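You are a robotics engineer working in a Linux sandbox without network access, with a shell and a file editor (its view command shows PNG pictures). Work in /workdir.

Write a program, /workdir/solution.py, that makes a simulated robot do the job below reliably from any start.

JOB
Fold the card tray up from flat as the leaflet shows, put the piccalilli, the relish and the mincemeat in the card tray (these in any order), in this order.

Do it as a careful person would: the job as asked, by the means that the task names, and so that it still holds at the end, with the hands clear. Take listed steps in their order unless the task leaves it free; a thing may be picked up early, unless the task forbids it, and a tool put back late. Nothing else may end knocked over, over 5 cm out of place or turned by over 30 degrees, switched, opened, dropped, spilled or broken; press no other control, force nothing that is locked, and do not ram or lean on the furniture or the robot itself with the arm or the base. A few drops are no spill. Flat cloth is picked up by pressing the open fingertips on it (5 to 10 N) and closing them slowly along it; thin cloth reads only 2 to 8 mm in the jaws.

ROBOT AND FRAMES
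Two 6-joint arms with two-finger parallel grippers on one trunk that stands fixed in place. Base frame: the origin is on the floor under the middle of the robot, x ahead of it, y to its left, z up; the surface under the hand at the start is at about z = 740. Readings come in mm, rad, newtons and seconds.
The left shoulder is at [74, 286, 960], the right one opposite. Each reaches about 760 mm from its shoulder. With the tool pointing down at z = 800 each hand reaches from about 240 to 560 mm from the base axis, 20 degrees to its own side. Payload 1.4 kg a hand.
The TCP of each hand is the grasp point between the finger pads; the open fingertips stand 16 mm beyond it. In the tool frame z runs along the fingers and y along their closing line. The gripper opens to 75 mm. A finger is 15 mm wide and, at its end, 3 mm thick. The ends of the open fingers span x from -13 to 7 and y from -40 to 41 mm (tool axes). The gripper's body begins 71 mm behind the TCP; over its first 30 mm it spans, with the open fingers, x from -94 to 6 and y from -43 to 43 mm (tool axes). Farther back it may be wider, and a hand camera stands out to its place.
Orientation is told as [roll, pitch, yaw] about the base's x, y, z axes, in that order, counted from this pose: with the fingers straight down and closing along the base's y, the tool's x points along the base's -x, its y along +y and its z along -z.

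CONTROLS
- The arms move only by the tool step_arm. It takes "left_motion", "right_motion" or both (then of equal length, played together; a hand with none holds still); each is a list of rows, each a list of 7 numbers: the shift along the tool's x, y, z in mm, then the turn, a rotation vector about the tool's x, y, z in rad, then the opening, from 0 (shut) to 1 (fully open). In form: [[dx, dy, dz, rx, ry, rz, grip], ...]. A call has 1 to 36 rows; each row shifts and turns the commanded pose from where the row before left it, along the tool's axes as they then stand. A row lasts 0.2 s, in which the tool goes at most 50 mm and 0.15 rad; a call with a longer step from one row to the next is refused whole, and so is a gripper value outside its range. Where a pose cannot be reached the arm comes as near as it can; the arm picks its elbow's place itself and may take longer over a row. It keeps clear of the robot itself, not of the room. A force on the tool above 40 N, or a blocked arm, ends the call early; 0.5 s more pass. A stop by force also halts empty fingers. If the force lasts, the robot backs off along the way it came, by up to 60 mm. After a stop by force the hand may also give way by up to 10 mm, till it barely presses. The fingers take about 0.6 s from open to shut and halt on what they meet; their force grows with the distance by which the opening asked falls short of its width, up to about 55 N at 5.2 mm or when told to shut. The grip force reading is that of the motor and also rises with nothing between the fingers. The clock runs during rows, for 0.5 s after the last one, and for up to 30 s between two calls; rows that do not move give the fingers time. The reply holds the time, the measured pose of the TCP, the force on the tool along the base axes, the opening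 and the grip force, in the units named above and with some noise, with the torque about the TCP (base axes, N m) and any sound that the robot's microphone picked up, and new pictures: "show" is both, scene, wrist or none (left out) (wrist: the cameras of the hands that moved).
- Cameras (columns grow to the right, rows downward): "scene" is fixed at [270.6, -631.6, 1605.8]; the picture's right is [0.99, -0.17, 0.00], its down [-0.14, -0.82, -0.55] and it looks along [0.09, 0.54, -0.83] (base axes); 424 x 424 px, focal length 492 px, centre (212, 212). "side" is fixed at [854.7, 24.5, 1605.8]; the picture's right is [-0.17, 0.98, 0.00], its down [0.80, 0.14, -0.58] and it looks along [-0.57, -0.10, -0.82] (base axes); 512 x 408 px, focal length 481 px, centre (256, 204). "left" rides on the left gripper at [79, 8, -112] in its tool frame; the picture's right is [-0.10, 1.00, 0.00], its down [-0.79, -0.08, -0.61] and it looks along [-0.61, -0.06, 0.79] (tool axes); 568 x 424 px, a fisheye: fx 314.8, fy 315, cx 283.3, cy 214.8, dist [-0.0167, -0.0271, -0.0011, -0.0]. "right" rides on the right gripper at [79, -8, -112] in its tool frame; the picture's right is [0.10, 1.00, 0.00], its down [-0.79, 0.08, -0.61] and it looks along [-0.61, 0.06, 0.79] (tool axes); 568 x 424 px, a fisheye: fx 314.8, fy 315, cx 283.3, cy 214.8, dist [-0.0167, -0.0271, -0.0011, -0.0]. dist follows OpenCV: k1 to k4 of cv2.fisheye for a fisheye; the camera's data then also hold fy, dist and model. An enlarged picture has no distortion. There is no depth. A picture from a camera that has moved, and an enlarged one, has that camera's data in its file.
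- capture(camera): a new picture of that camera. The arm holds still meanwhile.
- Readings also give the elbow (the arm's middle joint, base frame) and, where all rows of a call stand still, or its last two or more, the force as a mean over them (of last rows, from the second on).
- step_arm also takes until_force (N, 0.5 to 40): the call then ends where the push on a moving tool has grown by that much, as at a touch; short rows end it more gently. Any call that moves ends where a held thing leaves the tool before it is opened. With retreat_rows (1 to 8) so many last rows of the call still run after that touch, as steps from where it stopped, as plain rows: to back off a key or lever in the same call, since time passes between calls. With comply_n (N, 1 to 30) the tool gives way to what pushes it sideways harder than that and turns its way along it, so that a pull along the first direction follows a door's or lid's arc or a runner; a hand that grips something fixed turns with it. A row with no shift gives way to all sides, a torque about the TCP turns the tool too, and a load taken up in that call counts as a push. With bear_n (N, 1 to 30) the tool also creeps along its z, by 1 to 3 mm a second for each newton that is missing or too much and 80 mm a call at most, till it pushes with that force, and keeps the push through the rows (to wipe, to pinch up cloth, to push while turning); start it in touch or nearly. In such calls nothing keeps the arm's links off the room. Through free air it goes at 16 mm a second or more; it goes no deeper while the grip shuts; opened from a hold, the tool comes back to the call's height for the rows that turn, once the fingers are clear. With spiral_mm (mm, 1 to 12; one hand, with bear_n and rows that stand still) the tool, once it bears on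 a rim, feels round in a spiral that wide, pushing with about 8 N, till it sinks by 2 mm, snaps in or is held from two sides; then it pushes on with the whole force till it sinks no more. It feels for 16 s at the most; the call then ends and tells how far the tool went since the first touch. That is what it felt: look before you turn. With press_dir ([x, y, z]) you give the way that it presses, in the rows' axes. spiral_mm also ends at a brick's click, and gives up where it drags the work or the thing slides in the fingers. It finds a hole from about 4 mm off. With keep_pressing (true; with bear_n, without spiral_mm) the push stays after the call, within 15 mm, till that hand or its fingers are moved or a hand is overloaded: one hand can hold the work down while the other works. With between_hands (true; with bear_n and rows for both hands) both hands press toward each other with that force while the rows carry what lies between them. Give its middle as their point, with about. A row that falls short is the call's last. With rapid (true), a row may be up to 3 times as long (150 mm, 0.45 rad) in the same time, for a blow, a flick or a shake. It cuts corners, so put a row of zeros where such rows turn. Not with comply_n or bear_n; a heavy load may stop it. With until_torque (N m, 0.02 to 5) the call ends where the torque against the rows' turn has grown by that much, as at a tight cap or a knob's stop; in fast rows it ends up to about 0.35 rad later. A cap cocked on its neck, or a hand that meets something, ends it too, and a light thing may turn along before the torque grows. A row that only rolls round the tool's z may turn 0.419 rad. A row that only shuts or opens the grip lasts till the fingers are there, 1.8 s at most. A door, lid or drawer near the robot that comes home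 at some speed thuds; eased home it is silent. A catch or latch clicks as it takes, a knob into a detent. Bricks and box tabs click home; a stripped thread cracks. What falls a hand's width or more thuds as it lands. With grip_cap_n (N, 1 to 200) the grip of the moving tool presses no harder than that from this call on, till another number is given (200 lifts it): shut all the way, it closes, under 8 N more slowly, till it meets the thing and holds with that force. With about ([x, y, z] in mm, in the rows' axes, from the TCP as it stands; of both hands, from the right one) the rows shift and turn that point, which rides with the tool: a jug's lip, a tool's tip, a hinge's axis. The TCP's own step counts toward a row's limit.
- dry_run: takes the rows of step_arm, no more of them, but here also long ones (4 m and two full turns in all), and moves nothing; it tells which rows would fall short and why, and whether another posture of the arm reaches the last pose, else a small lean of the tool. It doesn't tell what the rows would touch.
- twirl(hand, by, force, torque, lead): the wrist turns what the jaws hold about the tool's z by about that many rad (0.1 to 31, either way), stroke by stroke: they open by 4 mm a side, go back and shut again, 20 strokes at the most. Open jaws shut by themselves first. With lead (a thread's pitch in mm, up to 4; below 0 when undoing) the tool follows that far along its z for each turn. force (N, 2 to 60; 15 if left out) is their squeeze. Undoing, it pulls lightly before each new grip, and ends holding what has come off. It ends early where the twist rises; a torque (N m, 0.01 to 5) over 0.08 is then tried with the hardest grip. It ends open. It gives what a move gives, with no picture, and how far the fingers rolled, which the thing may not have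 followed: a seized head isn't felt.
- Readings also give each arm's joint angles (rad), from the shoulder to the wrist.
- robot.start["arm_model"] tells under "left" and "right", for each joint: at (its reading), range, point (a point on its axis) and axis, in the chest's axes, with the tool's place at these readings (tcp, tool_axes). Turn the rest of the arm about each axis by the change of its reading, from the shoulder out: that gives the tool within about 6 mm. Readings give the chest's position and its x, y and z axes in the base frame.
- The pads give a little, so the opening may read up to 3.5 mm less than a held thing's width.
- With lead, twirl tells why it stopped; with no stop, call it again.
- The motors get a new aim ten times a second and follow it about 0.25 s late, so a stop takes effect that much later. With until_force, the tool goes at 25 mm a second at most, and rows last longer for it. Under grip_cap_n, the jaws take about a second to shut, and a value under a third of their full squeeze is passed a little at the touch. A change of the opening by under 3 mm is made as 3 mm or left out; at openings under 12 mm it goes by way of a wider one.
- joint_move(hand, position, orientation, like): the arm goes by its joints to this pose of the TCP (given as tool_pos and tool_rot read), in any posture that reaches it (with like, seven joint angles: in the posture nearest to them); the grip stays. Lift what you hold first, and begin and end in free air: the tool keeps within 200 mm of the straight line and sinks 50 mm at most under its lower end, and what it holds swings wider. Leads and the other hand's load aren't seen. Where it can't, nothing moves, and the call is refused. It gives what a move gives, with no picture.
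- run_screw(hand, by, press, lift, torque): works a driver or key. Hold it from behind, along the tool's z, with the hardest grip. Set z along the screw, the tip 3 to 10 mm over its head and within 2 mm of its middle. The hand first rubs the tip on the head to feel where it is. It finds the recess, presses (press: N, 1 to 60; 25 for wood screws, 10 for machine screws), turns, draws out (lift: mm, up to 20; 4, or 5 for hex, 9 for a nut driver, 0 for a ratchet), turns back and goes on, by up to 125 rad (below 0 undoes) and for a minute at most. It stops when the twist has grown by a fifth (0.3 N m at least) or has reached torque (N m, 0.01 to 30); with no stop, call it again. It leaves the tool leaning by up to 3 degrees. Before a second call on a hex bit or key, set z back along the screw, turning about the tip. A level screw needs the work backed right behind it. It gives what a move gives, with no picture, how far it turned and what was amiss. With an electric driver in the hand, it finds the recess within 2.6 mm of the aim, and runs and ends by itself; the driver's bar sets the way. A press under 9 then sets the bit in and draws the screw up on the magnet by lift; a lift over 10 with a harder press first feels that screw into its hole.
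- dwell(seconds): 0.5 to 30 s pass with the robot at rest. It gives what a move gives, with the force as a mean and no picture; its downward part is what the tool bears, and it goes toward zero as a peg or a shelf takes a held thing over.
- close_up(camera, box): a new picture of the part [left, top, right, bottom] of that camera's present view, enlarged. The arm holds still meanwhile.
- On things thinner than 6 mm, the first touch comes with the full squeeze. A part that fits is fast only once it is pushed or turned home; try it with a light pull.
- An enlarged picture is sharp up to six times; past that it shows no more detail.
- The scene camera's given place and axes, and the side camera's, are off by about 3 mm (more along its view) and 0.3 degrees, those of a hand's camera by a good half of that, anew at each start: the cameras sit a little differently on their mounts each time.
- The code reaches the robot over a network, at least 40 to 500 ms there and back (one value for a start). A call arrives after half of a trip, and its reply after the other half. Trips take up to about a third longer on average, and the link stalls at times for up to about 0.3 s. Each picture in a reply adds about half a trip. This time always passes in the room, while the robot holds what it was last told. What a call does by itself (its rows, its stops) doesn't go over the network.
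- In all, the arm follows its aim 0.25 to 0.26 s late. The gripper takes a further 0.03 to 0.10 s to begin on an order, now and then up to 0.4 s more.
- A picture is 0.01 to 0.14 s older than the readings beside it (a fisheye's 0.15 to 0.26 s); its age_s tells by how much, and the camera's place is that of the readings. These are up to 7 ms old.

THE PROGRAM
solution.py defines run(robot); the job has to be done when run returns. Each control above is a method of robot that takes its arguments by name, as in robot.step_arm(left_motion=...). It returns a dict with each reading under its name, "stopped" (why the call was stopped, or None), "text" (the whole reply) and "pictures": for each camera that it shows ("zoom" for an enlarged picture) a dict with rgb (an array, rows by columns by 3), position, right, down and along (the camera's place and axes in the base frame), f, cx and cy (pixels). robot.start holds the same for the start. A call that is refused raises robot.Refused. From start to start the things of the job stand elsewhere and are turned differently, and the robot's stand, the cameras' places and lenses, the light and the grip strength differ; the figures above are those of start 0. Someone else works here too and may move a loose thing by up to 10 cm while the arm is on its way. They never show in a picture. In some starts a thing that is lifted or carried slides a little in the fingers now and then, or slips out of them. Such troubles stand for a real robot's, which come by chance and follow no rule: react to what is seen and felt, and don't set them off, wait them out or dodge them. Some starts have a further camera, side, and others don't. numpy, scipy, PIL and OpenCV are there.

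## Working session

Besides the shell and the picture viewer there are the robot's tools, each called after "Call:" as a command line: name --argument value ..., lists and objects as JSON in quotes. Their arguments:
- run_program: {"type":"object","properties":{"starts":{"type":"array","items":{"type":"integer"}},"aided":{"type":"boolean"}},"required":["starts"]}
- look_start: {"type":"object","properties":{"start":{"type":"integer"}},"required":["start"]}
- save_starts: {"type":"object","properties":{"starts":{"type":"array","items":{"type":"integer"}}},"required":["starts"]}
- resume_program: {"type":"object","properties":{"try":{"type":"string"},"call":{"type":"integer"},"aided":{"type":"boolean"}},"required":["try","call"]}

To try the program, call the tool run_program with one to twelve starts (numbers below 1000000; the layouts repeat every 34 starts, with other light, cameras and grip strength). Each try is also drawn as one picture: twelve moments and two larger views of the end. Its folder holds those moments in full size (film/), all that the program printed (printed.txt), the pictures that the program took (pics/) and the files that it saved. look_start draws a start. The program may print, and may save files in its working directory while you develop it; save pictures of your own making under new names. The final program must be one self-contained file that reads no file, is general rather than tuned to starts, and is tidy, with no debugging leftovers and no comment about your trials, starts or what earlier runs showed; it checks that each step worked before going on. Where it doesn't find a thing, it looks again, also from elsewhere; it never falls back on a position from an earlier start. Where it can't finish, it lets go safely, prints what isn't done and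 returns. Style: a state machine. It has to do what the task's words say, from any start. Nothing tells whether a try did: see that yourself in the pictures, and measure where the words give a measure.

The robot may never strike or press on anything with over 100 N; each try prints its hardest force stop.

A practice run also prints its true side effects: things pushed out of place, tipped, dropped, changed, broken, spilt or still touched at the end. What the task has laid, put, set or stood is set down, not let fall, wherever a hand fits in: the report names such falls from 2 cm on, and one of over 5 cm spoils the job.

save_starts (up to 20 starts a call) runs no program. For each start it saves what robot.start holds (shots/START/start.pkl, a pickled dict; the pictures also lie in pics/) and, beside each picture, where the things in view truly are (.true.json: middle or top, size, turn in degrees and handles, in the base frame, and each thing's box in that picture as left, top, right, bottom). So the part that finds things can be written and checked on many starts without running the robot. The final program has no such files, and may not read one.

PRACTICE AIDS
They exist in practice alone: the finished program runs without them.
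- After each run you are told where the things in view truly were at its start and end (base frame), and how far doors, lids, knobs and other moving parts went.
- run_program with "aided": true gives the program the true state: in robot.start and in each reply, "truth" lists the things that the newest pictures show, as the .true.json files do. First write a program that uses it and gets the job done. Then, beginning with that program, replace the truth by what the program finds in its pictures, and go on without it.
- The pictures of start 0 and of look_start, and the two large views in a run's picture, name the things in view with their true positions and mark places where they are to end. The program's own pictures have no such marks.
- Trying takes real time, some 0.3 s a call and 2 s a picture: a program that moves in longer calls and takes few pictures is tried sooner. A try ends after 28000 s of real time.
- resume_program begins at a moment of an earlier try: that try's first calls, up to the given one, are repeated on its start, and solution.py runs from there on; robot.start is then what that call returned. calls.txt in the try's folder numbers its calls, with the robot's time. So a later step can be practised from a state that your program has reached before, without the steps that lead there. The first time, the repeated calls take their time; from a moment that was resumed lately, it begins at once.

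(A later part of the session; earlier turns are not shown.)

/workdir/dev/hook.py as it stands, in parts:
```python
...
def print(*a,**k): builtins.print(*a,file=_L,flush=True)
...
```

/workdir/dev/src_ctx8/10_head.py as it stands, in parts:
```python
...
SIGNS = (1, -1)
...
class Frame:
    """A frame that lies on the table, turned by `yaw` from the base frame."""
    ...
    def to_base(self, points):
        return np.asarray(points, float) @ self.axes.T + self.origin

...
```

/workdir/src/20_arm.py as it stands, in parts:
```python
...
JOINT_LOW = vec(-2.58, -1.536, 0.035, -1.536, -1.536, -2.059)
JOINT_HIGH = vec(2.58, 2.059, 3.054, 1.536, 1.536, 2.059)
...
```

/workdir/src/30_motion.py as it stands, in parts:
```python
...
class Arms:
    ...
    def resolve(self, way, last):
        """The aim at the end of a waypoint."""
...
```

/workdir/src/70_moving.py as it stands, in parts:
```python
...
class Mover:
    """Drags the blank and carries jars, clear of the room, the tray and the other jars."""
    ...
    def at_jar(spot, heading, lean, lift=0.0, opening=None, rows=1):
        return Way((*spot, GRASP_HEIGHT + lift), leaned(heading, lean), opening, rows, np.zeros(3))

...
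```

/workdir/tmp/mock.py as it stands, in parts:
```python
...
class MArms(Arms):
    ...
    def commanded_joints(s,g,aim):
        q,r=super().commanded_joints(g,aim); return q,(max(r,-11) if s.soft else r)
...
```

Call:
run_program --starts '[2,16,19,30,5,21]' --aided true

```text
start 2: the program ran to its end; ended at 1360 s after 584 calls; force stops 0; side effects: none; picture: runs/086_start2/film.png
truly, at the start (base frame, mm): card tray middle [433.0, -54.0, 741.0], turned 94.0 degrees; piccalilli middle [446.0, 307.0, 775.0], turned -116.0 degrees; card tray inside top [429.0, -54.0, 743.0], turned 94.0 degrees; relish middle [494.0, -391.0, 775.0], turned -99.0 degrees; mincemeat middle [315.0, -364.0, 775.0], turned -59.0 degrees; card tray right back ear middle [345.0, 75.0, 741.0], turned to -0.0 degrees (shut 90.0, open 0.0); card tray back wall middle [353.0, -60.0, 741.0], turned to -0.0 degrees (shut 90.0, open 0.0); card tray right outer wall middle [424.0, 83.0, 741.0], turned to 0.0 degrees (shut 90.0, open 0.0); card tray right wall top middle [422.0, 110.0, 741.0], turned to -0.0 degrees (shut 90.0, open 0.0); card tray right inner wall middle [420.0, 137.0, 741.0], turned to -0.0 degrees (shut 90.0, open 0.0); card tray left back ear middle [363.0, -194.0, 741.0], turned to 0.0 degrees (shut 90.0, open 0.0); card tray left inner wall middle [446.0, -245.0, 741.0], turned to -0.0 degrees (shut 90.0, open 0.0); card tray right front ear middle [503.0, 85.0, 741.0], turned to 0.0 degrees (shut 90.0, open 0.0); card tray left wall top middle [445.0, -219.0, 741.0], turned to -0.0 degrees (shut 90.0, open 0.0); card tray left outer wall middle [443.0, -191.0, 741.0], turned to 0.0 degrees (shut 90.0, open 0.0); card tray front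 wall middle [514.0, -49.0, 741.0], turned to -0.0 degrees (shut 90.0, open 0.0)
truly, at the end (base frame, mm): card tray middle [387.0, -7.0, 741.0], turned 80.0 degrees; piccalilli middle [375.0, -65.0, 778.0], turned -170.0 degrees; card tray inside top [383.0, -7.0, 743.0], turned 80.0 degrees; relish middle [588.0, -384.0, 775.0], turned -66.0 degrees; mincemeat middle [318.0, -417.0, 775.0], turned -58.0 degrees; card tray left wall top middle [367.0, -116.0, 790.0], turned to 79.8 degrees (shut 90.0, open 0.0); card tray right wall top middle [407.0, 101.0, 790.0], turned to 86.3 degrees (shut 90.0, open 0.0); card tray right outer wall middle [408.0, 104.0, 766.0], turned to 89.4 degrees (shut 90.0, open 0.0); card tray left outer wall middle [367.0, -119.0, 766.0], turned to 89.5 degrees (shut 90.0, open 0.0); card tray left inner wall middle [368.0, -112.0, 767.0], turned to 99.2 degrees (shut 90.0, open 0.0); card tray right inner wall middle [406.0, 97.0, 766.0], turned to 92.8 degrees (shut 90.0, open 0.0); card tray right front ear middle [439.0, 95.0, 764.0], turned to 89.5 degrees (shut 90.0, open 0.0); card tray left front ear middle [399.0, -122.0, 764.0], turned to 89.5 degrees (shut 90.0, open 0.0); card tray left back ear middle [336.0, -110.0, 764.0], turned to 89.5 degrees (shut 90.0, open 0.0); card tray right back ear middle [375.0, 107.0, 764.0], turned to 89.5 degrees (shut 90.0, open 0.0); card tray front wall middle [443.0, -18.0, 766.0], turned to 89.4 degrees (shut 90.0, open 0.0)
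truly, parts that move: card tray right back ear turns from 90 (shut) to 0 (open) degrees: -0 at the start, -27.9 to 163.6 on the way, 89.5 at the end; card tray back wall turns from 90 (shut) to 0 (open) degrees: -0 at the start, -0 to 146.5 on the way, 89.4 at the end; card tray right outer wall turns from 90 (shut) to 0 (open) degrees: 0 at the start, -0.7 to 90.7 on the way, 89.4 at the end; card tray right wall top turns from 90 (shut) to 0 (open) degrees: -0 at the start, -1.4 to 87.8 on the way, 86.3 at the end; card tray right inner wall turns from 90 (shut) to 0 (open) degrees: -0 at the start, -0 to 126.6 on the way, 92.8 at the end; card tray left back ear turns from 90 (shut) to 0 (open) degrees: 0 at the start, -27.9 to 163 on the way, 89.5 at the end; card tray left inner wall turns from 90 (shut) to 0 (open) degrees: -0 at the start, -0 to 131.3 on the way, 99.2 at the end; card tray right front ear turns from 90 (shut) to 0 (open) degrees: 0 at the start, -17.2 to 146.3 on the way, 89.5 at the end

start 16: the program ran to its end; ended at 673 s after 265 calls; force stops 0; side effects: none; picture: runs/086_start16/film.png
truly, at the start (base frame, mm): card tray middle [423.0, -80.0, 741.0], turned -88.0 degrees; piccalilli middle [611.0, 129.0, 775.0], turned -23.0 degrees; card tray inside top [427.0, -80.0, 743.0], turned -88.0 degrees; relish middle [663.0, -196.0, 775.0], turned 135.0 degrees; mincemeat middle [625.0, 16.0, 775.0], turned 20.0 degrees; card tray right front ear middle [349.0, -217.0, 741.0], turned to 0.0 degrees (shut 90.0, open 0.0); card tray right outer wall middle [428.0, -217.0, 741.0], turned to 0.0 degrees (shut 90.0, open 0.0); card tray right wall top middle [429.0, -244.0, 741.0], turned to -0.0 degrees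 (shut 90.0, open 0.0); card tray front wall middle [342.0, -83.0, 741.0], turned to -0.0 degrees (shut 90.0, open 0.0); card tray right inner wall middle [431.0, -271.0, 741.0], turned to -0.0 degrees (shut 90.0, open 0.0); card tray right back ear middle [507.0, -211.0, 741.0], turned to -0.0 degrees (shut 90.0, open 0.0); card tray back wall middle [503.0, -76.0, 741.0], turned to -0.0 degrees (shut 90.0, open 0.0); card tray left front ear middle [338.0, 51.0, 741.0], turned to -0.0 degrees (shut 90.0, open 0.0); card tray left outer wall middle [417.0, 58.0, 741.0], turned to 0.0 degrees (shut 90.0, open 0.0); card tray left wall top middle [416.0, 85.0, 741.0], turned to -0.0 degrees (shut 90.0, open 0.0); card tray left inner wall middle [415.0, 112.0, 741.0], turned to -0.0 degrees (shut 90.0, open 0.0)
truly, at the end (base frame, mm): card tray middle [396.0, -8.0, 742.0], turned -101.0 degrees; piccalilli middle [611.0, 129.0, 775.0], turned -23.0 degrees; card tray inside top [400.0, -9.0, 743.0], turned -101.0 degrees; relish middle [663.0, -196.0, 775.0], turned 135.0 degrees; mincemeat middle [625.0, 16.0, 775.0], turned 20.0 degrees; card tray left back ear middle [453.0, 98.0, 767.0], turned to 78.5 degrees (shut 90.0, open 0.0); card tray left inner wall middle [430.0, 171.0, 761.0], turned to 51.6 degrees (shut 90.0, open 0.0); card tray right inner wall middle [362.0, -187.0, 760.0], turned to 52.0 degrees (shut 90.0, open 0.0); card tray left front ear middle [384.0, 106.0, 765.0], turned to 89.6 degrees (shut 90.0, open 0.0); card tray right back ear middle [410.0, -125.0, 767.0], turned to 84.1 degrees (shut 90.0, open 0.0); card tray right front ear middle [307.0, -126.0, 764.0], turned to -20.3 degrees (shut 90.0, open 0.0); card tray left wall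 top middle [427.0, 154.0, 742.0], turned to 1.7 degrees (shut 90.0, open 0.0); card tray left outer wall middle [422.0, 127.0, 742.0], turned to -0.0 degrees (shut 90.0, open 0.0); card tray right wall top middle [366.0, -170.0, 742.0], turned to 0.8 degrees (shut 90.0, open 0.0); card tray right outer wall middle [371.0, -143.0, 742.0], turned to 0.0 degrees (shut 90.0, open 0.0); card tray front wall middle [340.0, 3.0, 766.0], turned to 87.5 degrees (shut 90.0, open 0.0)
truly, parts that move: card tray right front ear turns from 90 (shut) to 0 (open) degrees: 0 at the start, -39.6 to 0 on the way, -20.3 at the end; card tray right outer wall turns from 90 (shut) to 0 (open) degrees: 0 at the start, -0.4 to 2.8 on the way, 0 at the end; card tray right wall top turns from 90 (shut) to 0 (open) degrees: -0 at the start, -0 to 13.7 on the way, 0.8 at the end; card tray front wall turns from 90 (shut) to 0 (open) degrees: -0 at the start, -0 to 149.3 on the way, 87.5 at the end; card tray right inner wall turns from 90 (shut) to 0 (open) degrees: -0 at the start, -0 to 73 on the way, 52 at the end; card tray right back ear turns from 90 (shut) to 0 (open) degrees: -0 at the start, -17.8 to 148 on the way, 84.1 at the end; card tray back wall turns from 90 (shut) to 0 (open) degrees: -0 at the start, -0 to 142.4 on the way, 82.2 at the end; card tray left front ear turns from 90 (shut) to 0 (open) degrees: -0 at the start, -39.6 to 166.4 on the way, 89.6 at the end

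start 19: the program ran to its end; ended at 1484 s after 605 calls; force stops 1, the hardest at 40 N; side effects: none; picture: runs/086_start19/film.png
truly, at the start (base frame, mm): card tray middle [361.0, 47.0, 741.0], turned -97.0 degrees; piccalilli middle [249.0, 272.0, 775.0], turned -60.0 degrees; card tray inside top [365.0, 47.0, 743.0], turned -97.0 degrees; relish middle [277.0, -186.0, 775.0], turned 92.0 degrees; mincemeat middle [601.0, -155.0, 775.0], turned 21.0 degrees; card tray left front ear middle [299.0, 191.0, 741.0], turned to -0.0 degrees (shut 90.0, open 0.0); card tray front wall middle [281.0, 58.0, 741.0], turned to -0.0 degrees (shut 90.0, open 0.0); card tray left outer wall middle [378.0, 184.0, 741.0], turned to 0.0 degrees (shut 90.0, open 0.0); card tray left wall top middle [382.0, 211.0, 741.0], turned to -0.0 degrees (shut 90.0, open 0.0); card tray left inner wall middle [385.0, 238.0, 741.0], turned to -0.0 degrees (shut 90.0, open 0.0); card tray right wall top middle [339.0, -116.0, 741.0], turned to -0.0 degrees (shut 90.0, open 0.0); card tray right inner wall middle [336.0, -143.0, 741.0], turned to -0.0 degrees (shut 90.0, open 0.0); card tray right outer wall middle [343.0, -89.0, 741.0], turned to 0.0 degrees (shut 90.0, open 0.0); card tray left back ear middle [457.0, 171.0, 741.0], turned to 0.0 degrees (shut 90.0, open 0.0); card tray right front ear middle [265.0, -76.0, 741.0], turned to 0.0 degrees (shut 90.0, open 0.0); card tray back wall middle [441.0, 37.0, 741.0], turned to -0.0 degrees (shut 90.0, open 0.0)
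truly, at the end (base frame, mm): card tray middle [357.0, -88.0, 741.0], turned -98.0 degrees; piccalilli middle [260.0, 352.0, 775.0], turned -59.0 degrees; card tray inside top [361.0, -89.0, 743.0], turned -98.0 degrees; relish middle [366.0, -33.0, 778.0], turned 129.0 degrees; mincemeat middle [348.0, -154.0, 778.0], turned 43.0 degrees; card tray right wall top middle [343.0, -198.0, 790.0], turned to 79.5 degrees (shut 90.0, open 0.0); card tray left wall top middle [372.0, 21.0, 789.0], turned to 89.4 degrees (shut 90.0, open 0.0); card tray right outer wall middle [342.0, -201.0, 766.0], turned to 89.5 degrees (shut 90.0, open 0.0); card tray right inner wall middle [343.0, -194.0, 767.0], turned to 99.5 degrees (shut 90.0, open 0.0); card tray left outer wall middle [372.0, 24.0, 766.0], turned to 89.4 degrees (shut 90.0, open 0.0); card tray left inner wall middle [371.0, 17.0, 766.0], turned to 89.7 degrees (shut 90.0, open 0.0); card tray right front ear middle [311.0, -193.0, 764.0], turned to 89.5 degrees (shut 90.0, open 0.0); card tray right back ear middle [375.0, -202.0, 764.0], turned to 89.5 degrees (shut 90.0, open 0.0); card tray left front ear middle [340.0, 25.0, 764.0], turned to 89.5 degrees (shut 90.0, open 0.0); card tray left back ear middle [404.0, 17.0, 764.0], turned to 89.5 degrees (shut 90.0, open 0.0); card tray front wall middle [301.0, -81.0, 766.0], turned to 89.4 degrees (shut 90.0, open 0.0)
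truly, parts that move: card tray left front ear turns from 90 (shut) to 0 (open) degrees: -0 at the start, -27.9 to 162.9 on the way, 89.5 at the end; card tray front wall turns from 90 (shut) to 0 (open) degrees: -0 at the start, -0 to 146.6 on the way, 89.4 at the end; card tray left outer wall turns from 90 (shut) to 0 (open) degrees: 0 at the start, -0.2 to 90.7 on the way, 89.4 at the end; card tray left wall top turns from 90 (shut) to 0 (open) degrees: -0 at the start, -0.8 to 90.9 on the way, 89.4 at the end; card tray left inner wall turns from 90 (shut) to 0 (open) degrees: -0 at the start, -0 to 125.3 on the way, 89.7 at the end; card tray right wall top turns from 90 (shut) to 0 (open) degrees: -0 at the start, -0 to 80.8 on the way, 79.5 at the end; card tray right inner wall turns from 90 (shut) to 0 (open) degrees: -0 at the start, -0 to 133.1 on the way, 99.5 at the end; card tray right outer wall turns from 90 (shut) to 0 (open) degrees: 0 at the start, -0.4 to 90.7 on the way, 89.5 at the end

start 30: the program ran to its end; ended at 1350 s after 519 calls; force stops 0; side effects: none; picture: runs/086_start30/film.png
truly, at the start (base frame, mm): card tray middle [502.0, 97.0, 741.0], turned -148.0 degrees; piccalilli middle [459.0, 375.0, 775.0], turned 102.0 degrees; card tray inside top [504.0, 94.0, 743.0], turned -148.0 degrees; relish middle [571.0, -283.0, 775.0], turned 72.0 degrees; mincemeat middle [450.0, -145.0, 775.0], turned 125.0 degrees; card tray right front ear middle [346.0, 92.0, 741.0], turned to 0.0 degrees (shut 90.0, open 0.0); card tray right outer wall middle [386.0, 23.0, 741.0], turned to 0.0 degrees (shut 90.0, open 0.0); card tray right wall top middle [363.0, 9.0, 741.0], turned to -0.0 degrees (shut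 90.0, open 0.0); card tray right inner wall middle [341.0, -6.0, 741.0], turned to -0.0 degrees (shut 90.0, open 0.0); card tray front wall middle [459.0, 165.0, 741.0], turned to -0.0 degrees (shut 90.0, open 0.0); card tray right back ear middle [431.0, -42.0, 741.0], turned to -0.0 degrees (shut 90.0, open 0.0); card tray back wall middle [546.0, 29.0, 741.0], turned to -0.0 degrees (shut 90.0, open 0.0); card tray left front ear middle [573.0, 236.0, 741.0], turned to -0.0 degrees (shut 90.0, open 0.0); card tray left outer wall middle [618.0, 171.0, 741.0], turned to 0.0 degrees (shut 90.0, open 0.0); card tray left wall top middle [641.0, 186.0, 741.0], turned to -0.0 degrees (shut 90.0, open 0.0); card tray left back ear middle [658.0, 102.0, 741.0], turned to 0.0 degrees (shut 90.0, open 0.0)
truly, at the end (base frame, mm): card tray middle [395.0, -11.0, 741.0], turned -102.0 degrees; piccalilli middle [455.0, 407.0, 775.0], turned 102.0 degrees; card tray inside top [399.0, -12.0, 743.0], turned -102.0 degrees; relish middle [574.0, -281.0, 775.0], turned 73.0 degrees; mincemeat middle [516.0, -369.0, 775.0], turned 140.0 degrees; card tray left wall top middle [418.0, 97.0, 789.0], turned to 92.2 degrees (shut 90.0, open 0.0); card tray right wall top middle [372.0, -119.0, 790.0], turned to 80.2 degrees (shut 90.0, open 0.0); card tray left outer wall middle [418.0, 100.0, 766.0], turned to 89.4 degrees (shut 90.0, open 0.0); card tray left inner wall middle [417.0, 93.0, 766.0], turned to 86.9 degrees (shut 90.0, open 0.0); card tray right outer wall middle [372.0, -122.0, 766.0], turned to 89.5 degrees (shut 90.0, open 0.0); card tray left front ear middle [386.0, 104.0, 764.0], turned to 89.5 degrees (shut 90.0, open 0.0); card tray right inner wall middle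 [373.0, -115.0, 767.0], turned to 98.9 degrees (shut 90.0, open 0.0); card tray right front ear middle [341.0, -112.0, 764.0], turned to 89.5 degrees (shut 90.0, open 0.0); card tray left back ear middle [449.0, 90.0, 765.0], turned to 89.5 degrees (shut 90.0, open 0.0); card tray right back ear middle [404.0, -125.0, 765.0], turned to 89.5 degrees (shut 90.0, open 0.0); card tray front wall middle [339.0, 1.0, 766.0], turned to 89.4 degrees (shut 90.0, open 0.0)
truly, parts that move: card tray right front ear turns from 90 (shut) to 0 (open) degrees: 0 at the start, -22.2 to 165.9 on the way, 89.5 at the end; card tray right outer wall turns from 90 (shut) to 0 (open) degrees: 0 at the start, -0.3 to 90.7 on the way, 89.5 at the end; card tray right wall top turns from 90 (shut) to 0 (open) degrees: -0 at the start, -0.5 to 81.6 on the way, 80.2 at the end; card tray right inner wall turns from 90 (shut) to 0 (open) degrees: -0 at the start, -0 to 133.4 on the way, 98.9 at the end; card tray front wall turns from 90 (shut) to 0 (open) degrees: -0 at the start, -0 to 144 on the way, 89.4 at the end; card tray right back ear turns from 90 (shut) to 0 (open) degrees: -0 at the start, -19.6 to 153.7 on the way, 89.5 at the end; card tray back wall turns from 90 (shut) to 0 (open) degrees: -0 at the start, -0 to 143 on the way, 89.4 at the end; card tray left front ear turns from 90 (shut) to 0 (open) degrees: -0 at the start, -22.2 to 161.9 on the way, 89.5 at the end

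start 5: the program ran to its end; ended at 714 s after 252 calls; force stops 0; side effects: none; picture: runs/086_start5/film.png
truly, at the start (base frame, mm): card tray middle [495.0, 38.0, 741.0], turned 105.0 degrees; piccalilli middle [405.0, 299.0, 775.0], turned 145.0 degrees; card tray inside top [491.0, 37.0, 743.0], turned 105.0 degrees; relish middle [681.0, -352.0, 775.0], turned 19.0 degrees; mincemeat middle [564.0, -259.0, 775.0], turned 144.0 degrees; card tray right back ear middle [384.0, 147.0, 741.0], turned to -0.0 degrees (shut 90.0, open 0.0); card tray back wall middle [417.0, 17.0, 741.0], turned to -0.0 degrees (shut 90.0, open 0.0); card tray right outer wall middle [459.0, 171.0, 741.0], turned to 0.0 degrees (shut 90.0, open 0.0); card tray right wall top middle [452.0, 197.0, 741.0], turned to -0.0 degrees (shut 90.0, open 0.0); card tray right inner wall middle [445.0, 223.0, 741.0], turned to -0.0 degrees (shut 90.0, open 0.0); card tray right front ear middle [537.0, 188.0, 741.0], turned to 0.0 degrees (shut 90.0, open 0.0); card tray left back ear middle [452.0, -112.0, 741.0], turned to 0.0 degrees (shut 90.0, open 0.0); card tray front wall middle [573.0, 58.0, 741.0], turned to -0.0 degrees (shut 90.0, open 0.0); card tray left outer wall middle [530.0, -95.0, 741.0], turned to 0.0 degrees (shut 90.0, open 0.0); card tray left wall top middle [537.0, -122.0, 741.0], turned to -0.0 degrees (shut 90.0, open 0.0); card tray left front ear middle [605.0, -72.0, 741.0], turned to -0.0 degrees (shut 90.0, open 0.0)
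truly, at the end (base frame, mm): card tray middle [385.0, -6.0, 741.0], turned 80.0 degrees; piccalilli middle [409.0, 405.0, 775.0], turned 145.0 degrees; card tray inside top [381.0, -5.0, 743.0], turned 80.0 degrees; relish middle [681.0, -352.0, 775.0], turned 19.0 degrees; mincemeat middle [532.0, -307.0, 775.0], turned 100.0 degrees; card tray right front ear middle [438.0, 99.0, 767.0], turned to 85.6 degrees (shut 90.0, open 0.0); card tray right inner wall middle [415.0, 174.0, 760.0], turned to 53.1 degrees (shut 90.0, open 0.0); card tray left inner wall middle [355.0, -185.0, 760.0], turned to 52.4 degrees (shut 90.0, open 0.0); card tray left back ear middle [296.0, -124.0, 764.0], turned to -26.5 degrees (shut 90.0, open 0.0); card tray left front ear middle [422.0, -148.0, 764.0], turned to -0.1 degrees (shut 90.0, open 0.0); card tray right back ear middle [340.0, 136.0, 764.0], turned to -26.4 degrees (shut 90.0, open 0.0); card tray right wall top middle [412.0, 157.0, 742.0], turned to -0.4 degrees (shut 90.0, open 0.0); card tray right outer wall middle [408.0, 130.0, 742.0], turned to 0.1 degrees (shut 90.0, open 0.0); card tray left outer wall middle [362.0, -141.0, 741.0], turned to -0.0 degrees (shut 90.0, open 0.0); card tray left wall top middle [358.0, -168.0, 742.0], turned to 0.7 degrees (shut 90.0, open 0.0); card tray back wall middle [329.0, 4.0, 766.0], turned to 88.4 degrees (shut 90.0, open 0.0)
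truly, parts that move: card tray right back ear turns from 90 (shut) to 0 (open) degrees: -0 at the start, -49.2 to 0.2 on the way, -26.4 at the end; card tray back wall turns from 90 (shut) to 0 (open) degrees: -0 at the start, -0 to 151.7 on the way, 88.4 at the end; card tray right outer wall turns from 90 (shut) to 0 (open) degrees: 0 at the start, -0.5 to 3.5 on the way, 0.1 at the end; card tray right wall top turns from 90 (shut) to 0 (open) degrees: -0 at the start, -0.6 to 5.7 on the way, -0.4 at the end; card tray right inner wall turns from 90 (shut) to 0 (open) degrees: -0 at the start, -0 to 69 on the way, 53.1 at the end; card tray right front ear turns from 90 (shut) to 0 (open) degrees: 0 at the start, -13.7 to 150.1 on the way, 85.6 at the end; card tray left back ear turns from 90 (shut) to 0 (open) degrees: 0 at the start, -49.2 to 0 on the way, -26.5 at the end; card tray front wall turns from 90 (shut) to 0 (open) degrees: -0 at the start, -0 to 141.1 on the way, 82.3 at the end

start 21: the program ran to its end; ended at 693 s after 287 calls; force stops 0; side effects: none; picture: runs/086_start21/film.png
truly, at the start (base frame, mm): card tray middle [389.0, 172.0, 741.0], turned -63.0 degrees; piccalilli middle [359.0, 447.0, 775.0], turned 180.0 degrees; card tray inside top [392.0, 174.0, 743.0], turned -63.0 degrees; relish middle [359.0, -104.0, 775.0], turned 109.0 degrees; mincemeat middle [591.0, -245.0, 775.0], turned 48.0 degrees; card tray left outer wall middle [326.0, 295.0, 741.0], turned to 0.0 degrees (shut 90.0, open 0.0); card tray left wall top middle [313.0, 319.0, 741.0], turned to -0.0 degrees (shut 90.0, open 0.0); card tray left front ear middle [257.0, 256.0, 741.0], turned to -0.0 degrees (shut 90.0, open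 0.0); card tray left inner wall middle [301.0, 343.0, 741.0], turned to -0.0 degrees (shut 90.0, open 0.0); card tray left back ear middle [398.0, 328.0, 741.0], turned to 0.0 degrees (shut 90.0, open 0.0); card tray front wall middle [317.0, 135.0, 741.0], turned to -0.0 degrees (shut 90.0, open 0.0); card tray back wall middle [461.0, 209.0, 741.0], turned to -0.0 degrees (shut 90.0, open 0.0); card tray right outer wall middle [452.0, 50.0, 741.0], turned to 0.0 degrees (shut 90.0, open 0.0); card tray right front ear middle [380.0, 16.0, 741.0], turned to 0.0 degrees (shut 90.0, open 0.0); card tray right back ear middle [521.0, 89.0, 741.0], turned to -0.0 degrees (shut 90.0, open 0.0); card tray right wall top middle [464.0, 26.0, 741.0], turned to -0.0 degrees (shut 90.0, open 0.0)
truly, at the end (base frame, mm): card tray middle [397.0, -4.0, 742.0], turned -100.0 degrees; piccalilli middle [340.0, 481.0, 775.0], turned 179.0 degrees; card tray inside top [401.0, -5.0, 743.0], turned -100.0 degrees; relish middle [540.0, -327.0, 775.0], turned 139.0 degrees; mincemeat middle [591.0, -245.0, 775.0], turned 48.0 degrees; card tray left back ear middle [452.0, 102.0, 768.0], turned to 79.9 degrees (shut 90.0, open 0.0); card tray left inner wall middle [428.0, 176.0, 760.0], turned to 52.8 degrees (shut 90.0, open 0.0); card tray left front ear middle [352.0, 137.0, 764.0], turned to -28.1 degrees (shut 90.0, open 0.0); card tray right inner wall middle [366.0, -184.0, 760.0], turned to 52.7 degrees (shut 90.0, open 0.0); card tray right back ear middle [433.0, -147.0, 764.0], turned to 0.1 degrees (shut 90.0, open 0.0); card tray right front ear middle [308.0, -122.0, 764.0], turned to -28.1 degrees (shut 90.0, open 0.0); card tray left outer wall middle [420.0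, 132.0, 742.0], turned to 0.1 degrees (shut 90.0, open 0.0); card tray left wall top middle [425.0, 158.0, 742.0], turned to -0.2 degrees (shut 90.0, open 0.0); card tray right outer wall middle [374.0, -139.0, 742.0], turned to -0.0 degrees (shut 90.0, open 0.0); card tray right wall top middle [369.0, -166.0, 742.0], turned to 0.2 degrees (shut 90.0, open 0.0); card tray front wall middle [341.0, 6.0, 766.0], turned to 90.1 degrees (shut 90.0, open 0.0)
truly, parts that move: card tray left outer wall turns from 90 (shut) to 0 (open) degrees: 0 at the start, -0.7 to 1.9 on the way, 0.1 at the end; card tray left wall top turns from 90 (shut) to 0 (open) degrees: -0 at the start, -0.5 to 6.1 on the way, -0.2 at the end; card tray left front ear turns from 90 (shut) to 0 (open) degrees: -0 at the start, -52.5 to 0.3 on the way, -28.1 at the end; card tray left inner wall turns from 90 (shut) to 0 (open) degrees: -0 at the start, -0 to 71.9 on the way, 52.8 at the end; card tray left back ear turns from 90 (shut) to 0 (open) degrees: 0 at the start, -12.2 to 140.6 on the way, 79.9 at the end; card tray front wall turns from 90 (shut) to 0 (open) degrees: -0 at the start, -0 to 152.6 on the way, 90.1 at the end; card tray back wall turns from 90 (shut) to 0 (open) degrees: -0 at the start, -0 to 140.4 on the way, 81.6 at the end; card tray right outer wall turns from 90 (shut) to 0 (open) degrees: 0 at the start, 0 to 2.5 on the way, -0 at the end
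```

```bash
cd /workdir; cat > tmp/brief.sh <<'E'
#!/bin/bash
# brief.sh run [width] [from-regex] : one line per step
for d in /workdir/runs/$1*; do echo "== $(basename $d)"; grep -v '^   #[0-9]* [lr] \[' $d/log.txt | grep -v '^        ' | sed 's/ | err.*tilt/ t/; s/the commanded pose is now.*//; s/(the readings.*//; s/ t[0-9]* / /; s/step_arm stopped in//; s/-0 /0 /g; s/row [0-9]* (\(.\)[a-z]* hand): the held thing left the tool;/\1-slack/; s/step_arm *heard://' | awk '/^@/{printf "\n%s",$0;next}{printf " %s",$0}' | sed 's/   */ /g; s/ true / /; s/ t 0//; s/ E 0 0 0 0//; s/ L 0 0 0 R 0 0 0//; s/ L 0 [0-2] 5[1-4] R 0 [0-2] 5[1-4]//' | sed -n "/${3:-@}/,\$p" | cut -c1-${2:-170}; echo; done
E
tmp/brief.sh 086_start2 190 | head -40; tmp/brief.sh 086_start30 190 press_wall; tmp/brief.sh 086_start19 190 press_wall
```

```text
== 086_start2
@0 survey blank 432,-50,4.3 W 0 home (392, -10, -11) jars [[444,312],[315,-361],[494,-388]] 446,307,0 494,-391,0 315,-364,0
@17 park 1
@27 park 2
@36 park 0 433,-54,4.0 W 0 0 0
@52 drag 392,-10,-4.0 W 0 0 0
@65 drag 395,-13,-9.0 W 0 0 0
@78 tune 395,-13,-9.0 W 0 0 0 res 2.1 12 lift [-0.3 0.7]
@100 pry_flap 1 395,-13,-9.0 W 0 0 L 0 1 34 R 0 0 0 0
@111 crease_flap 1 393,-20,-9.0 W 0 0 L 0 -1 54 R 0 0 0 0
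@119 pry_flap -1 394,-20,-9.0 W 0 0 L 0 -1 54 R 0 1 42 0
@130 crease_flap -1 393,-12,-8.0 W 0 0 L 0 -1 54 R 0 0 53 0
@138 raise_wall -1 401,-16,-11.0 W 1 65 0
@150 press_wall -1 417,-17,-11.0 W 1 84 0
@165 shift_tray 396,-13,-11.0 W 1 84 0
@173 raise_wall 1 389,-18,-11.0 W 66 83 L 0 -1 54 R 0 0 52 0
@185 press_wall -1 397,-19,-12.0 W 66 88 E 0 -13 0 -13 L 0 -1 53 R 0 0 52 0
@200 press_wall 1 391,-17,-12.0 W 85 87 E -4 -13 -4 -13 L 0 -1 53 R 0 0 52 0
@215 fold_ear 1 1 389,-13,-9.0 W 82 87 E 84 -13 -4 -13 L 0 -1 53 R 0 0 52 0
@229 fold_ear 1 -1 387,-10,-8.0 W 82 86 E 83 91 -4 -13 L 0 -1 53 R 0 0 52 0
@243 fold_ear -1 1 384,-9,-11.0 W 82 86 E 83 91 83 -13 0
@257 fold_ear -1 -1 385,-9,-10.0 W 82 86 E 83 91 83 90 0
@271 lift_end 1 385,-8,-10.0 W 82 86 E 84 91 83 90 L 40 0 52 R 0 0 52 0
@285 roll_end 1 #298 l-slack #309 click, click 386,-7,-11.0 W 88 88 E 90 90 83 90 L 89 82 98 R 0 0 52 0
@322 press_end 1 386,-7,-11.0 W 88 88 E 90 90 83 90 L 89 86 93 R 0 0 52 0
@338 lift_end -1 386,-7,-11.0 W 88 88 E 90 90 83 90 L 89 86 93 R 39 1 53 0
@352 roll_end -1 #371 click, click 387,-8,-10.0 W 89 89 E 90 90 90 90 L 89 86 93 R 90 80 99 0
@382 press_end -1 387,-7,-10.0 W 89 89 E 90 90 90 90 L 89 86 93 R 90 80 99 0
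@398 load 2
@403 seek_jars jars [[587,-381],[318,-419],[450,407]] 456,402,0 588,-384,0 318,-420,0 true 387,-7,-10.0 W 89 89 E 90 90 90 90 L 89 86 93 R 90 80 99 0
@424 load 2 387,-7,-10.0 W 89 89 E 90 90 90 90 L 89 86 93 R 90 80 99 0 true 387,-7,-10.0 W 89 89 E 90 90 90 90 L 89 86 93 R 90 80 99 0 jars [[587,-381],[318,-419],[372,-64]] true 375,-65,3 5
@454 load 1 load: a pose is out of the right arm's reach
@461 recover 387,-7,-10.0 W 89 89 E 90 90 90 90 L 89 86 93 R 90 80 99 0 jars [[587,-381],[316,-419],[372,-64]] true 375,-65,3 588,-384,0 319,-420,0
@476 seek_jars jars [[374,-62],[588,-381],[319,-418]] 375,-65,3 588,-384,0 319,-420,0 true 387,-7,-10.0 W 89 89 E 90 90 90 90 L 89 86 93 R 90 80 99 0 jars [[372,-64],[588,-381],[319,-418]] t
@497 load 2 load: a pose is out of the right arm's reach
@504 recover 387,-7,-10.0 W 89 89 E 90 90 90 90 L 89 86 93 R 90 80 99 0 jars [[372,-64],[588,-381],[317,-419]] true 375,-65,3 588,-384,0 319,-419,0
@519 seek_jars jars [[374,-62],[319,-417],[588,-380]] 375,-65,3 588,-384,0 319,-419,0 true 387,-7,-10.0 W 89 89 E 90 90 90 90 L 89 86 93 R 90 80 99 0 jars [[372,-64],[319,-417],[588,-380]] t
@540 load 1 load: a pose is out of the right arm's reach
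@547 recover 387,-7,-10.0 W 89 89 E 90 90 90 90 L 89 86 93 R 90 80 99 0 jars [[372,-64],[317,-418],[588,-380]] true 375,-65,3 588,-384,0 318,-417,0
@563 seek_jars jars [[374,-62],[588,-381],[318,-415]] 375,-65,3 588,-384,0 318,-417,0 true 387,-7,-10.0 W 89 89 E 90 90 90 90 L 89 86 93 R 90 80 99 0 jars [[372,-64],[588,-381],[318,-415]] t
== 086_start30
@153 press_wall -1 398,-11,-10.0 W 1 86 E 0 -10 0 -10 0
@168 raise_wall 1 379,-13,-11.0 W 65 85 E 0 -7 0 -10 0
@180 press_wall 1 376,-12,-11.0 W 85 85 E -6 -7 -6 -10 0
@195 fold_ear 1 1 374,-14,-7.0 W 80 85 E 79 -7 -6 -10 0
@209 fold_ear 1 -1 374,-14,-7.0 W 80 85 E 79 92 -6 -10 0
@223 fold_ear -1 1 376,-20,-9.0 W 83 85 E 79 92 88 -10 0
@237 fold_ear -1 -1 374,-22,-9.0 W 83 86 E 79 92 88 90 0
@251 shift_tray 388,-9,-10.0 W 83 84 E 79 92 88 90 0
@259 lift_end 1 388,-9,-10.0 W 79 84 E 79 92 88 90 L 42 0 52 R 0 1 52 0
@273 roll_end 1 #286 l-slack 392,-9,-12.0 W 83 84 E 81 89 88 90 L 52 39 71 R 0 1 52 0
@310 roll_end 1 #331 click, click 393,-9,-12.0 W 88 88 E 90 90 88 90 L 89 82 97 R 0 1 52 0
@342 press_end 1 393,-9,-12.0 W 88 88 E 90 90 88 90 L 89 92 87 R 0 1 52 0
@358 lift_end -1 394,-10,-12.0 W 86 88 E 90 90 88 90 L 89 92 87 R 44 2 46 0
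@372 roll_end -1 #393 click, click 395,-11,-12.0 W 89 89 E 90 90 90 90 L 89 92 87 R 90 80 99 0
@404 press_end -1 395,-11,-12.0 W 89 89 E 90 90 90 90 L 89 92 87 R 90 80 99 0
@420 load 1 load: a pose is out of the right arm's reach
@422 recover 395,-11,-12.0 W 89 89 E 90 90 90 90 L 89 92 87 R 90 80 99 0
@430 seek_jars jars [[528,-373],[583,-286],[465,406]] 455,407,0 571,-283,0 516,-369,0 true 395,-11,-12.0 W 89 89 E 90 90 90 90 L 89 92 87 R 90 80 99 0
@451 load 1 load: a pose is out of the right arm's reach
@453 recover 395,-11,-12.0 W 89 89 E 90 90 90 90 L 89 92 87 R 90 80 99 0
@461 seek_jars jars [[528,-373],[582,-286],[465,407]] 455,407,0 571,-283,0 516,-369,0 true 395,-11,-12.0 W 89 89 E 90 90 90 90 L 89 92 87 R 90 80 99 0
@482 load 1 load: a pose is out of the right arm's reach
@489 recover recover: a pose is out of the right arm's reach
@489 recover 395,-11,-12.0 W 89 89 E 90 90 90 90 L 89 92 87 R 90 80 99 0
@498 seek_jars jars [[527,-373],[585,-284],[465,407]] 455,407,0 574,-281,0 516,-369,0 true 395,-11,-12.0 W 89 89 E 90 90 90 90 L 89 92 87 R 90 80 99 0
@519 load 1 Not done: 3 of the jars are not in the tray end #519 clicks 4

== 086_start19
@138 press_wall -1 369,-86,-8.0 W 1 85 E 0 -5 0 -5 0
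@153 raise_wall 1 353,-85,-8.0 W 67 84 E 0 -4 0 -4 0
@165 press_wall 1 #173 row 2 (right hand): the force on the tool passed its limit at 40 N fold: stopped in row 2 (right hand): the force on the tool passed its limit at 40 N 
@173 recover 322,-79,-8.0 W 84 84 E 0 -4 0 -4 0
@184 shift_tray 356,-82,-8.0 W 84 83 E 0 -4 0 -4 0
@192 press_wall -1 364,-82,-7.0 W 78 88 E 0 -13 0 -13 0
@207 press_wall 1 358,-80,-7.0 W 86 86 E -7 -13 -7 -13 0
@222 fold_ear 1 1 358,-81,-4.0 W 82 86 E 83 -13 -7 -13 0
@236 fold_ear 1 -1 360,-81,-5.0 W 82 85 E 83 89 -7 -13 0
@250 fold_ear -1 1 356,-85,-8.0 W 82 85 E 83 89 85 -13 0
@264 fold_ear -1 -1 354,-85,-8.0 W 82 87 E 83 89 85 90 0
@278 lift_end 1 354,-85,-8.0 W 82 87 E 83 89 85 90 L 42 2 50 R 0 1 53 0
@292 roll_end 1 #305 l-slack #316 click, click 355,-85,-9.0 W 88 88 E 90 90 85 90 L 89 86 94 R 0 1 53 0
@329 press_end 1 355,-85,-9.0 W 88 88 E 90 90 85 90 L 89 90 90 R 0 1 53 0
@345 lift_end -1 355,-85,-9.0 W 88 88 E 90 90 85 90 L 89 90 90 R 37 2 53 0
@359 roll_end -1 #380 click, click 357,-89,-8.0 W 89 89 E 90 90 90 90 L 89 90 90 R 90 80 100 0
@391 press_end -1 357,-88,-8.0 W 89 89 E 90 90 90 90 L 89 90 90 R 90 80 100 0
@407 load 2 357,-88,-8.0 W 89 89 E 90 90 90 90 L 89 90 90 R 90 80 100 0 true 357,-88,-8.0 W 89 89 E 90 90 90 90 L 89 90 90 R 90 80 100 0 jars [[604,-152],[255,360],[366,-30]] true 260,356,0 
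@435 load 0
@435 park 0
@443 load 0 357,-88,-8.0 W 89 89 E 90 90 90 90 L 89 90 90 R 90 80 100 0 true 357,-88,-8.0 W 89 89 E 90 90 90 90 L 89 89 90 R 90 80 100 0 jars [[349,-154],[255,360],[366,-30]] true 260,356,0 
@471 load 1 load: a pose is out of the left arm's reach
@478 recover 357,-88,-8.0 W 89 89 E 90 90 90 90 L 89 89 90 R 90 80 100 0 jars [[349,-153],[257,360],[366,-30]] true 260,355,0 366,-33,3 348,-154,3
@495 seek_jars jars [[368,-30],[350,-151],[258,360]] 260,355,0 366,-33,3 348,-154,3 true 357,-88,-8.0 W 89 89 E 90 90 90 90 L 89 89 90 R 90 80 100 0 jars [[366,-30],[348,-154],[258,360]] tru
@516 load 2 load: a pose is out of the left arm's reach
@523 recover 357,-88,-8.0 W 89 89 E 90 90 90 90 L 89 89 90 R 90 80 100 0 jars [[366,-29],[349,-154],[258,359]] true 260,353,0 366,-33,3 348,-154,3
@539 seek_jars jars [[368,-30],[351,-151],[258,358]] 260,353,0 366,-33,3 348,-154,3 true 357,-88,-8.0 W 89 89 E 90 90 90 90 L 89 89 90 R 90 80 100 0 jars [[366,-30],[349,-154],[258,358]] tru
@560 load 2 load: a pose is out of the left arm's reach
@567 recover 357,-88,-8.0 W 89 89 E 90 90 90 90 L 89 89 90 R 90 80 100 0 jars [[366,-30],[348,-154],[258,358]] true 260,352,0 366,-33,3 348,-154,3
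@584 seek_jars jars [[367,-30],[350,-151],[258,358]] 260,352,0 366,-33,3 348,-154,3 true 357,-88,-8.0 W 89 89 E 90 90 90 90 L 89 89 90 R 90 80 100 0 jars [[366,-30],[348,-154],[258,358]] tru
@605 load 2 Not done: 1 of the jars are not in the tray end #605 clicks 4
```

```bash
cd /workdir; for s in 16 5 21; do tmp/brief.sh 086_start$s 150 raise_wall; done; for s in 2 21 5; do grep -A9 -m1 "press_wall $([ $s = 5 ] && echo 1 || echo -1)" runs/086_start$s/log.txt | sed 's/^ *//; s/ l \[[^r]*r \[/ r [/; s/ L 0.*//' | paste - - | sed 's/  */ /g' | cut -c1-170; done
```

```text
== 086_start16
@91 raise_wall -1 395,-8,-13.0 W 1 65 0
@103 press_wall -1 401,-10,-14.0 W 1 85 E 0 -5 0 -5 0
@118 shift_tray 395,-5,-13.0 W 1 84 E 0 -5 0 -5 0
@126 raise_wall 1 386,-9,-13.0 W 66 84 E 0 -5 0 -5 0
@138 press_wall -1 389,-10,-13.0 W 66 89 E 0 -20 0 -20 0
@153 press_wall 1 379,-8,-13.0 W 85 89 E -5 -20 -5 -20 0
@168 shift_tray 392,-6,-13.0 W 85 88 E -5 -20 -5 -20 0
@176 fold_ear 1 1 399,-7,-8.0 W 85 88 E 78 -20 -5 -20 0
@190 fold_ear 1 -1 396,-6,-7.0 W 85 88 E 78 90 -5 -20 0
@204 fold_ear -1 1 396,-8,-11.0 W 82 88 E 78 90 84 -20 0
@218 fold_ear -1 -1 fold: the pinch missed the ear
@224 recover 396,-8,-11.0 W 82 88 E 79 90 84 -20 0
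@234 fold_ear -1 -1 fold: the pinch missed the ear
@239 recover 396,-8,-11.0 W 82 88 E 78 90 84 -20 0
@249 fold_ear -1 -1 fold: the pinch missed the ear
@255 recover 396,-8,-11.0 W 82 88 E 78 90 84 -20 0
@265 fold_ear -1 -1 Not done: the tray is not folded and locked; 3 of the jars are not in the tray end #265 clicks 0

== 086_start5
@124 raise_wall -1 387,-9,-10.0 W 1 66 E 0 0 1 0 L 0 1 54 R 0 -1 53 0
@136 press_wall -1 401,-10,-10.0 W 1 85 E 0 -4 1 -4 0
@151 raise_wall 1 380,-11,-11.0 W 66 84 E 0 -4 0 -4 L 0 0 54 R 0 -1 52 0
@163 press_wall -1 388,-12,-12.0 W 66 91 E 0 -26 0 -26 L 0 0 53 R 0 -1 52 0
@178 press_wall 1 382,-10,-11.0 W 84 88 E 0 -26 0 -26 0
@193 fold_ear 1 1 385,-6,-9.0 W 82 88 E 86 -26 0 -26 0
@207 fold_ear 1 -1 fold: the pinch missed the ear
@212 recover 385,-6,-9.0 W 82 88 E 86 -26 0 -26 0
@222 fold_ear 1 -1 fold: the pinch missed the ear
@227 recover 385,-6,-9.0 W 82 88 E 86 -26 0 -26 0
@237 fold_ear 1 -1 fold: the pinch missed the ear
@242 recover 385,-6,-10.0 W 82 88 E 86 -26 0 -26 0
@252 fold_ear 1 -1 Not done: the tray is not folded and locked; 3 of the jars are not in the tray end #252 clicks 0

== 086_start21
@128 raise_wall -1 398,-6,-10.0 W 1 65 E 1 0 1 0 L 1 1 53 R 0 0 53 0
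@140 press_wall -1 415,-8,-10.0 W 1 85 E 1 -6 1 -6 0
@155 shift_tray 394,-6,-10.0 W 1 84 E 1 -6 1 -6 0
@163 raise_wall 1 390,-9,-10.0 W 66 84 E 0 -6 0 -6 L 0 0 53 R 1 0 53 0
@175 press_wall 1 383,-7,-10.0 W 83 84 E 0 -6 0 -6 0
@190 press_wall -1 395,-7,-11.0 W 77 91 E 0 -28 0 -28 0
@205 press_wall 1 389,-6,-11.0 W 84 91 E 0 -28 0 -28 0
@220 fold_ear 1 1 396,-8,-4.0 W 82 91 E 80 -28 0 -28 0
@234 shift_tray 396,-4,-10.0 W 82 90 E 80 -28 0 -28 0
@242 fold_ear 1 -1 fold: the pinch missed the ear
@247 recover 397,-4,-10.0 W 82 90 E 80 -28 0 -28 0
@257 fold_ear 1 -1 fold: the pinch missed the ear
@262 recover 397,-4,-10.0 W 82 90 E 80 -28 0 -28 0
@272 fold_ear 1 -1 fold: the pinch missed the ear
@277 recover 397,-4,-10.0 W 82 90 E 80 -28 0 -28 0
@287 fold_ear 1 -1 Not done: the tray is not folded and locked; 3 of the jars are not in the tray end #287 clicks 0

@150 t387 press_wall -1	#151 r [ -4.4 -18.4 3.4] e[-4.4 -3.4 9.1] F[ 4. 4. -13.] w74.5 g0 
405,-16,-11.0 W 1 65 E 0 -0 0 0	#153 r [ 11.1 -10.5 7.2] e[11.1 4.5 1.9] F[ -1. -1. -23.] w45.5 g0 
418,-16,-11.0 W 1 118 E 0 -0 0 0	#155 r [ 5. -11.3 8.6] e[5. 3.7 1.4] F[ 4. 2. -25.] w29.5 g4 
419,-16,-11.0 W 1 140 E 0 -12 0 -12	#158 r [ 2.4 -216.4 139.8] e[ 2.4 3.6 -0.2] F[-4. -3. 0.] w75.0 g0 
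417,-17,-11.0 W 1 84 E 0 0 0 0	true 417,-17,-11.0 W 1 84 E 0 0 0 0
@140 t316 press_wall -1	#141 r [ 0.7 -12.3 2.9] e[0.7 2.7 8.6] F[ 3. 3. -12.] w74.8 g0 
406,-7,-10.0 W 1 65 E 1 -0 1 -0 L 1 1 53 R 0 -0 53 t0	#143 r [ 4.4 -11.3 7.6] e[4.4 3.7 2.3] F[ 5. 1. -21.] w45.2 g0 
413,-8,-10.0 W 1 120 E 1 -0 1 -0	#145 r [ 3.2 -9.4 8.9] e[3.2 5.6 1.3] F[ 4. -1. -23.] w29.0 g5 
415,-7,-10.0 W 1 142 E 1 -17 1 -17	#148 r [ 6.3 -212.7 140.5] e[6.3 7.3 0.5] F[-4. -3. -0.] w75.0 g0 
415,-8,-10.0 W 1 85 E 1 -6 1 -6	true 415,-8,-10.0 W 1 85 E 1 -6 1 -6
@178 t502 press_wall 1	#179 r [ 2.4 -12.5 5.1] e[ 2.4 2.5 10.8] F[ -3. -2. -13.] w74.6 g0 
387,-11,-12.0 W 66 91 E 0 -26 0 -26	#181 r [ 2.1 -16.3 7. ] e[ 2.1 -1.3 1.7] F[ -5. -0. -20.] w45.0 g0 
387,-11,-12.0 W 120 88 E 0 -26 0 -26	#183 r [ 3.9 -16. 8.2] e[ 3.9 -1. 1.3] F[ -8. 0. -20.] w29.1 g3 
383,-11,-11.0 W 141 88 E -13 -26 -13 -26	#186 r [ 2.5 -214.6 138.6] e[ 2.5 5.4 -1.4] F[-4. -3. -0.] w74.9 g0 
382,-10,-11.0 W 84 88 E -0 -26 -0 -26	true 382,-10,-11.0 W 84 88 E -0 -26 -0 -26
```

```bash
cd /workdir; grep -h -B1 -m1 "missed the ear" runs/086_start{16,5,21}/log.txt >/dev/null; for s in 16 5 21; do grep -B2 -m1 "missed the ear" runs/086_start$s/log.txt | head -1 | cut -c1-200; done; cd tmp; cat > g7.py <<'E'
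from mock import *
a=MArms()
for f in (Frame(392,-10,-11),Frame(356,-85,-8),Frame(416,25,-11)):
  for sign in SIGNS:
    print(f,sign)
    for hd in (-90,90):
      for lean in (0,12,24):
        o=[]
        for y in (sign*62,0,-sign*62):
            r=[]
            for lift in (0,100):
                w=Mover.at_jar(f.to_base((0,y,0))[:2],f.yaw+hd*sign,lean,lift); aim=a.resolve(w,a.aim[sign]); q,room=a.commanded_joints(sign,aim)
                d=np.minimum(q-JOINT_LOW,JOINT_HIGH-q); r.append('%4.0f%s'%(room,'J%d'%(d.argmin()+1) if abs(200*d.min()-room)<1e-6 else 'fa'))
            o.append('/'.join(r))
        print('  ',hd,lean,*o)
E
python3 g7.py
```

```text
   true 396,-8,-11.0 W 82 88 E 78 90 84 -20 L -0 2 52 R 0 1 52 | err [ 1.7 -3.8 -0.3] {8: 53, 13: -9, 14: 8} 0.93 tilt 0
   true 385,-6,-9.0 W 82 88 E 86 -26 -0 -26 L 0 -0 53 R -0 1 52 | err [10.9 -2.4 -0.7] {6: 37, 10: -16, 11: 15} 0.92 tilt 0
   true 396,-4,-10.0 W 82 90 E 80 -28 0 -28 L 0 -0 53 R -0 0 53 | err [ 2.9 -6.1 -0.5] {6: 42, 8: 50, 10: -12, 11: 10, 13: -12, 14: 11} 0.92 tilt 0
Frame(x=392, y=-10, yaw=-11) 1
   -90 0  130J4/  66J4  106J4/  39J4   47fa/ -23J4
   -90 12  160J4/  94J4  147J4/  82J4  124J4/  55J4
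   -90 24  179J6/ 119J4  184J4/ 119J4  174J4/ 109J4
   90 0   30J6/  30J6    3J6/   3J6  -21J6/ -21J6
   90 12   13J6/  13J6  -13J6/ -13J6  -35J6/ -35J6
   90 24   -8J6/  -8J6  -33J6/ -33J6  -53J6/ -79J4
Frame(x=392, y=-10, yaw=-11) -1
   -90 0  141J4/  77J4  108J4/  42J4   16fa/ -50fa
   -90 12  190J4/ 122J4  167J4/ 102J4  133J4/  64J4
   -90 24  221J3/ 166J4  224J4/ 157J4  202J4/ 138J4
   90 0  -48J6/ -48J6  -71J6/ -71J6  -89J6/ -89J6
   90 12  -64J6/ -64J6  -84J6/ -84J6 -100J6/-100J6
   90 24  -83J6/ -83J6 -100J6/-100J6 -114J6/-114J6
Frame(x=356, y=-85, yaw=-8) 1
   -90 0  110J4/  45J4   49fa/ -23J4  -92fa/-155fa
   -90 12  158J4/  93J4  132J4/  64J4   23fa/ -46fa
   -90 24  202J4/ 136J4  188J4/ 123J4  138fa/  66fa
   90 0  -21J6/ -21J6  -44J6/ -44J6  -63J6/ -63J6
   90 12  -37J6/ -37J6  -57J6/ -57J6  -74J6/ -76fa
   90 24  -56J6/ -56J6  -74J6/ -85J4 -125fa/-186fa
Frame(x=356, y=-85, yaw=-8) -1
   -90 0  177J4/ 106J4  157J4/  90J4  130J4/  66J4
   -90 12  192J3/ 135J4  201J4/ 130J4  183J4/ 116J4
   -90 24  165J3/ 163J4  196J3/ 169J4  235J4/ 165J4
   90 0   -5J6/  -5J6  -37J6/ -37J6  -63J6/ -63J6
   90 12  -26J6/ -26J6  -55J6/ -55J6  -77J6/ -77J6
   90 24  -50J6/ -50J6  -75J6/ -75J6  -94J6/ -94J6
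Frame(x=416, y=25, yaw=-11) 1
   -90 0  132J4/  68J4  112J4/  47J4   78J4/  -6J4
   -90 12  155J4/  90J4  146J4/  81J4  128J4/  61J4
   -90 24  157J6/ 108J4  176J4/ 111J4  170J4/ 106J4
   90 0   51J6/  51J6   23J6/  23J6   -3J6/  -3J6
   90 12   33J6/  33J6    6J6/   6J6  -18J6/ -18J6
   90 24   12J6/  12J6  -14J6/ -14J6  -37J6/ -75J4
Frame(x=416, y=25, yaw=-11) -1
   -90 0  115J4/  50J4   47fa/ -23J4 -109fa/-171fa
   -90 12  170J4/ 105J4  139J4/  73J4   19fa/ -50fa
   -90 24  222J4/ 155J4  203J4/ 139J4  147fa/  75fa
   90 0  -57J6/ -57J6  -77J6/ -77J6  -93J6/ -93J6
   90 12  -71J6/ -71J6  -89J6/ -89J6 -103J6/-103J6
   90 24  -88J6/ -88J6 -104J6/-104J6 -145fa/-205fa
```

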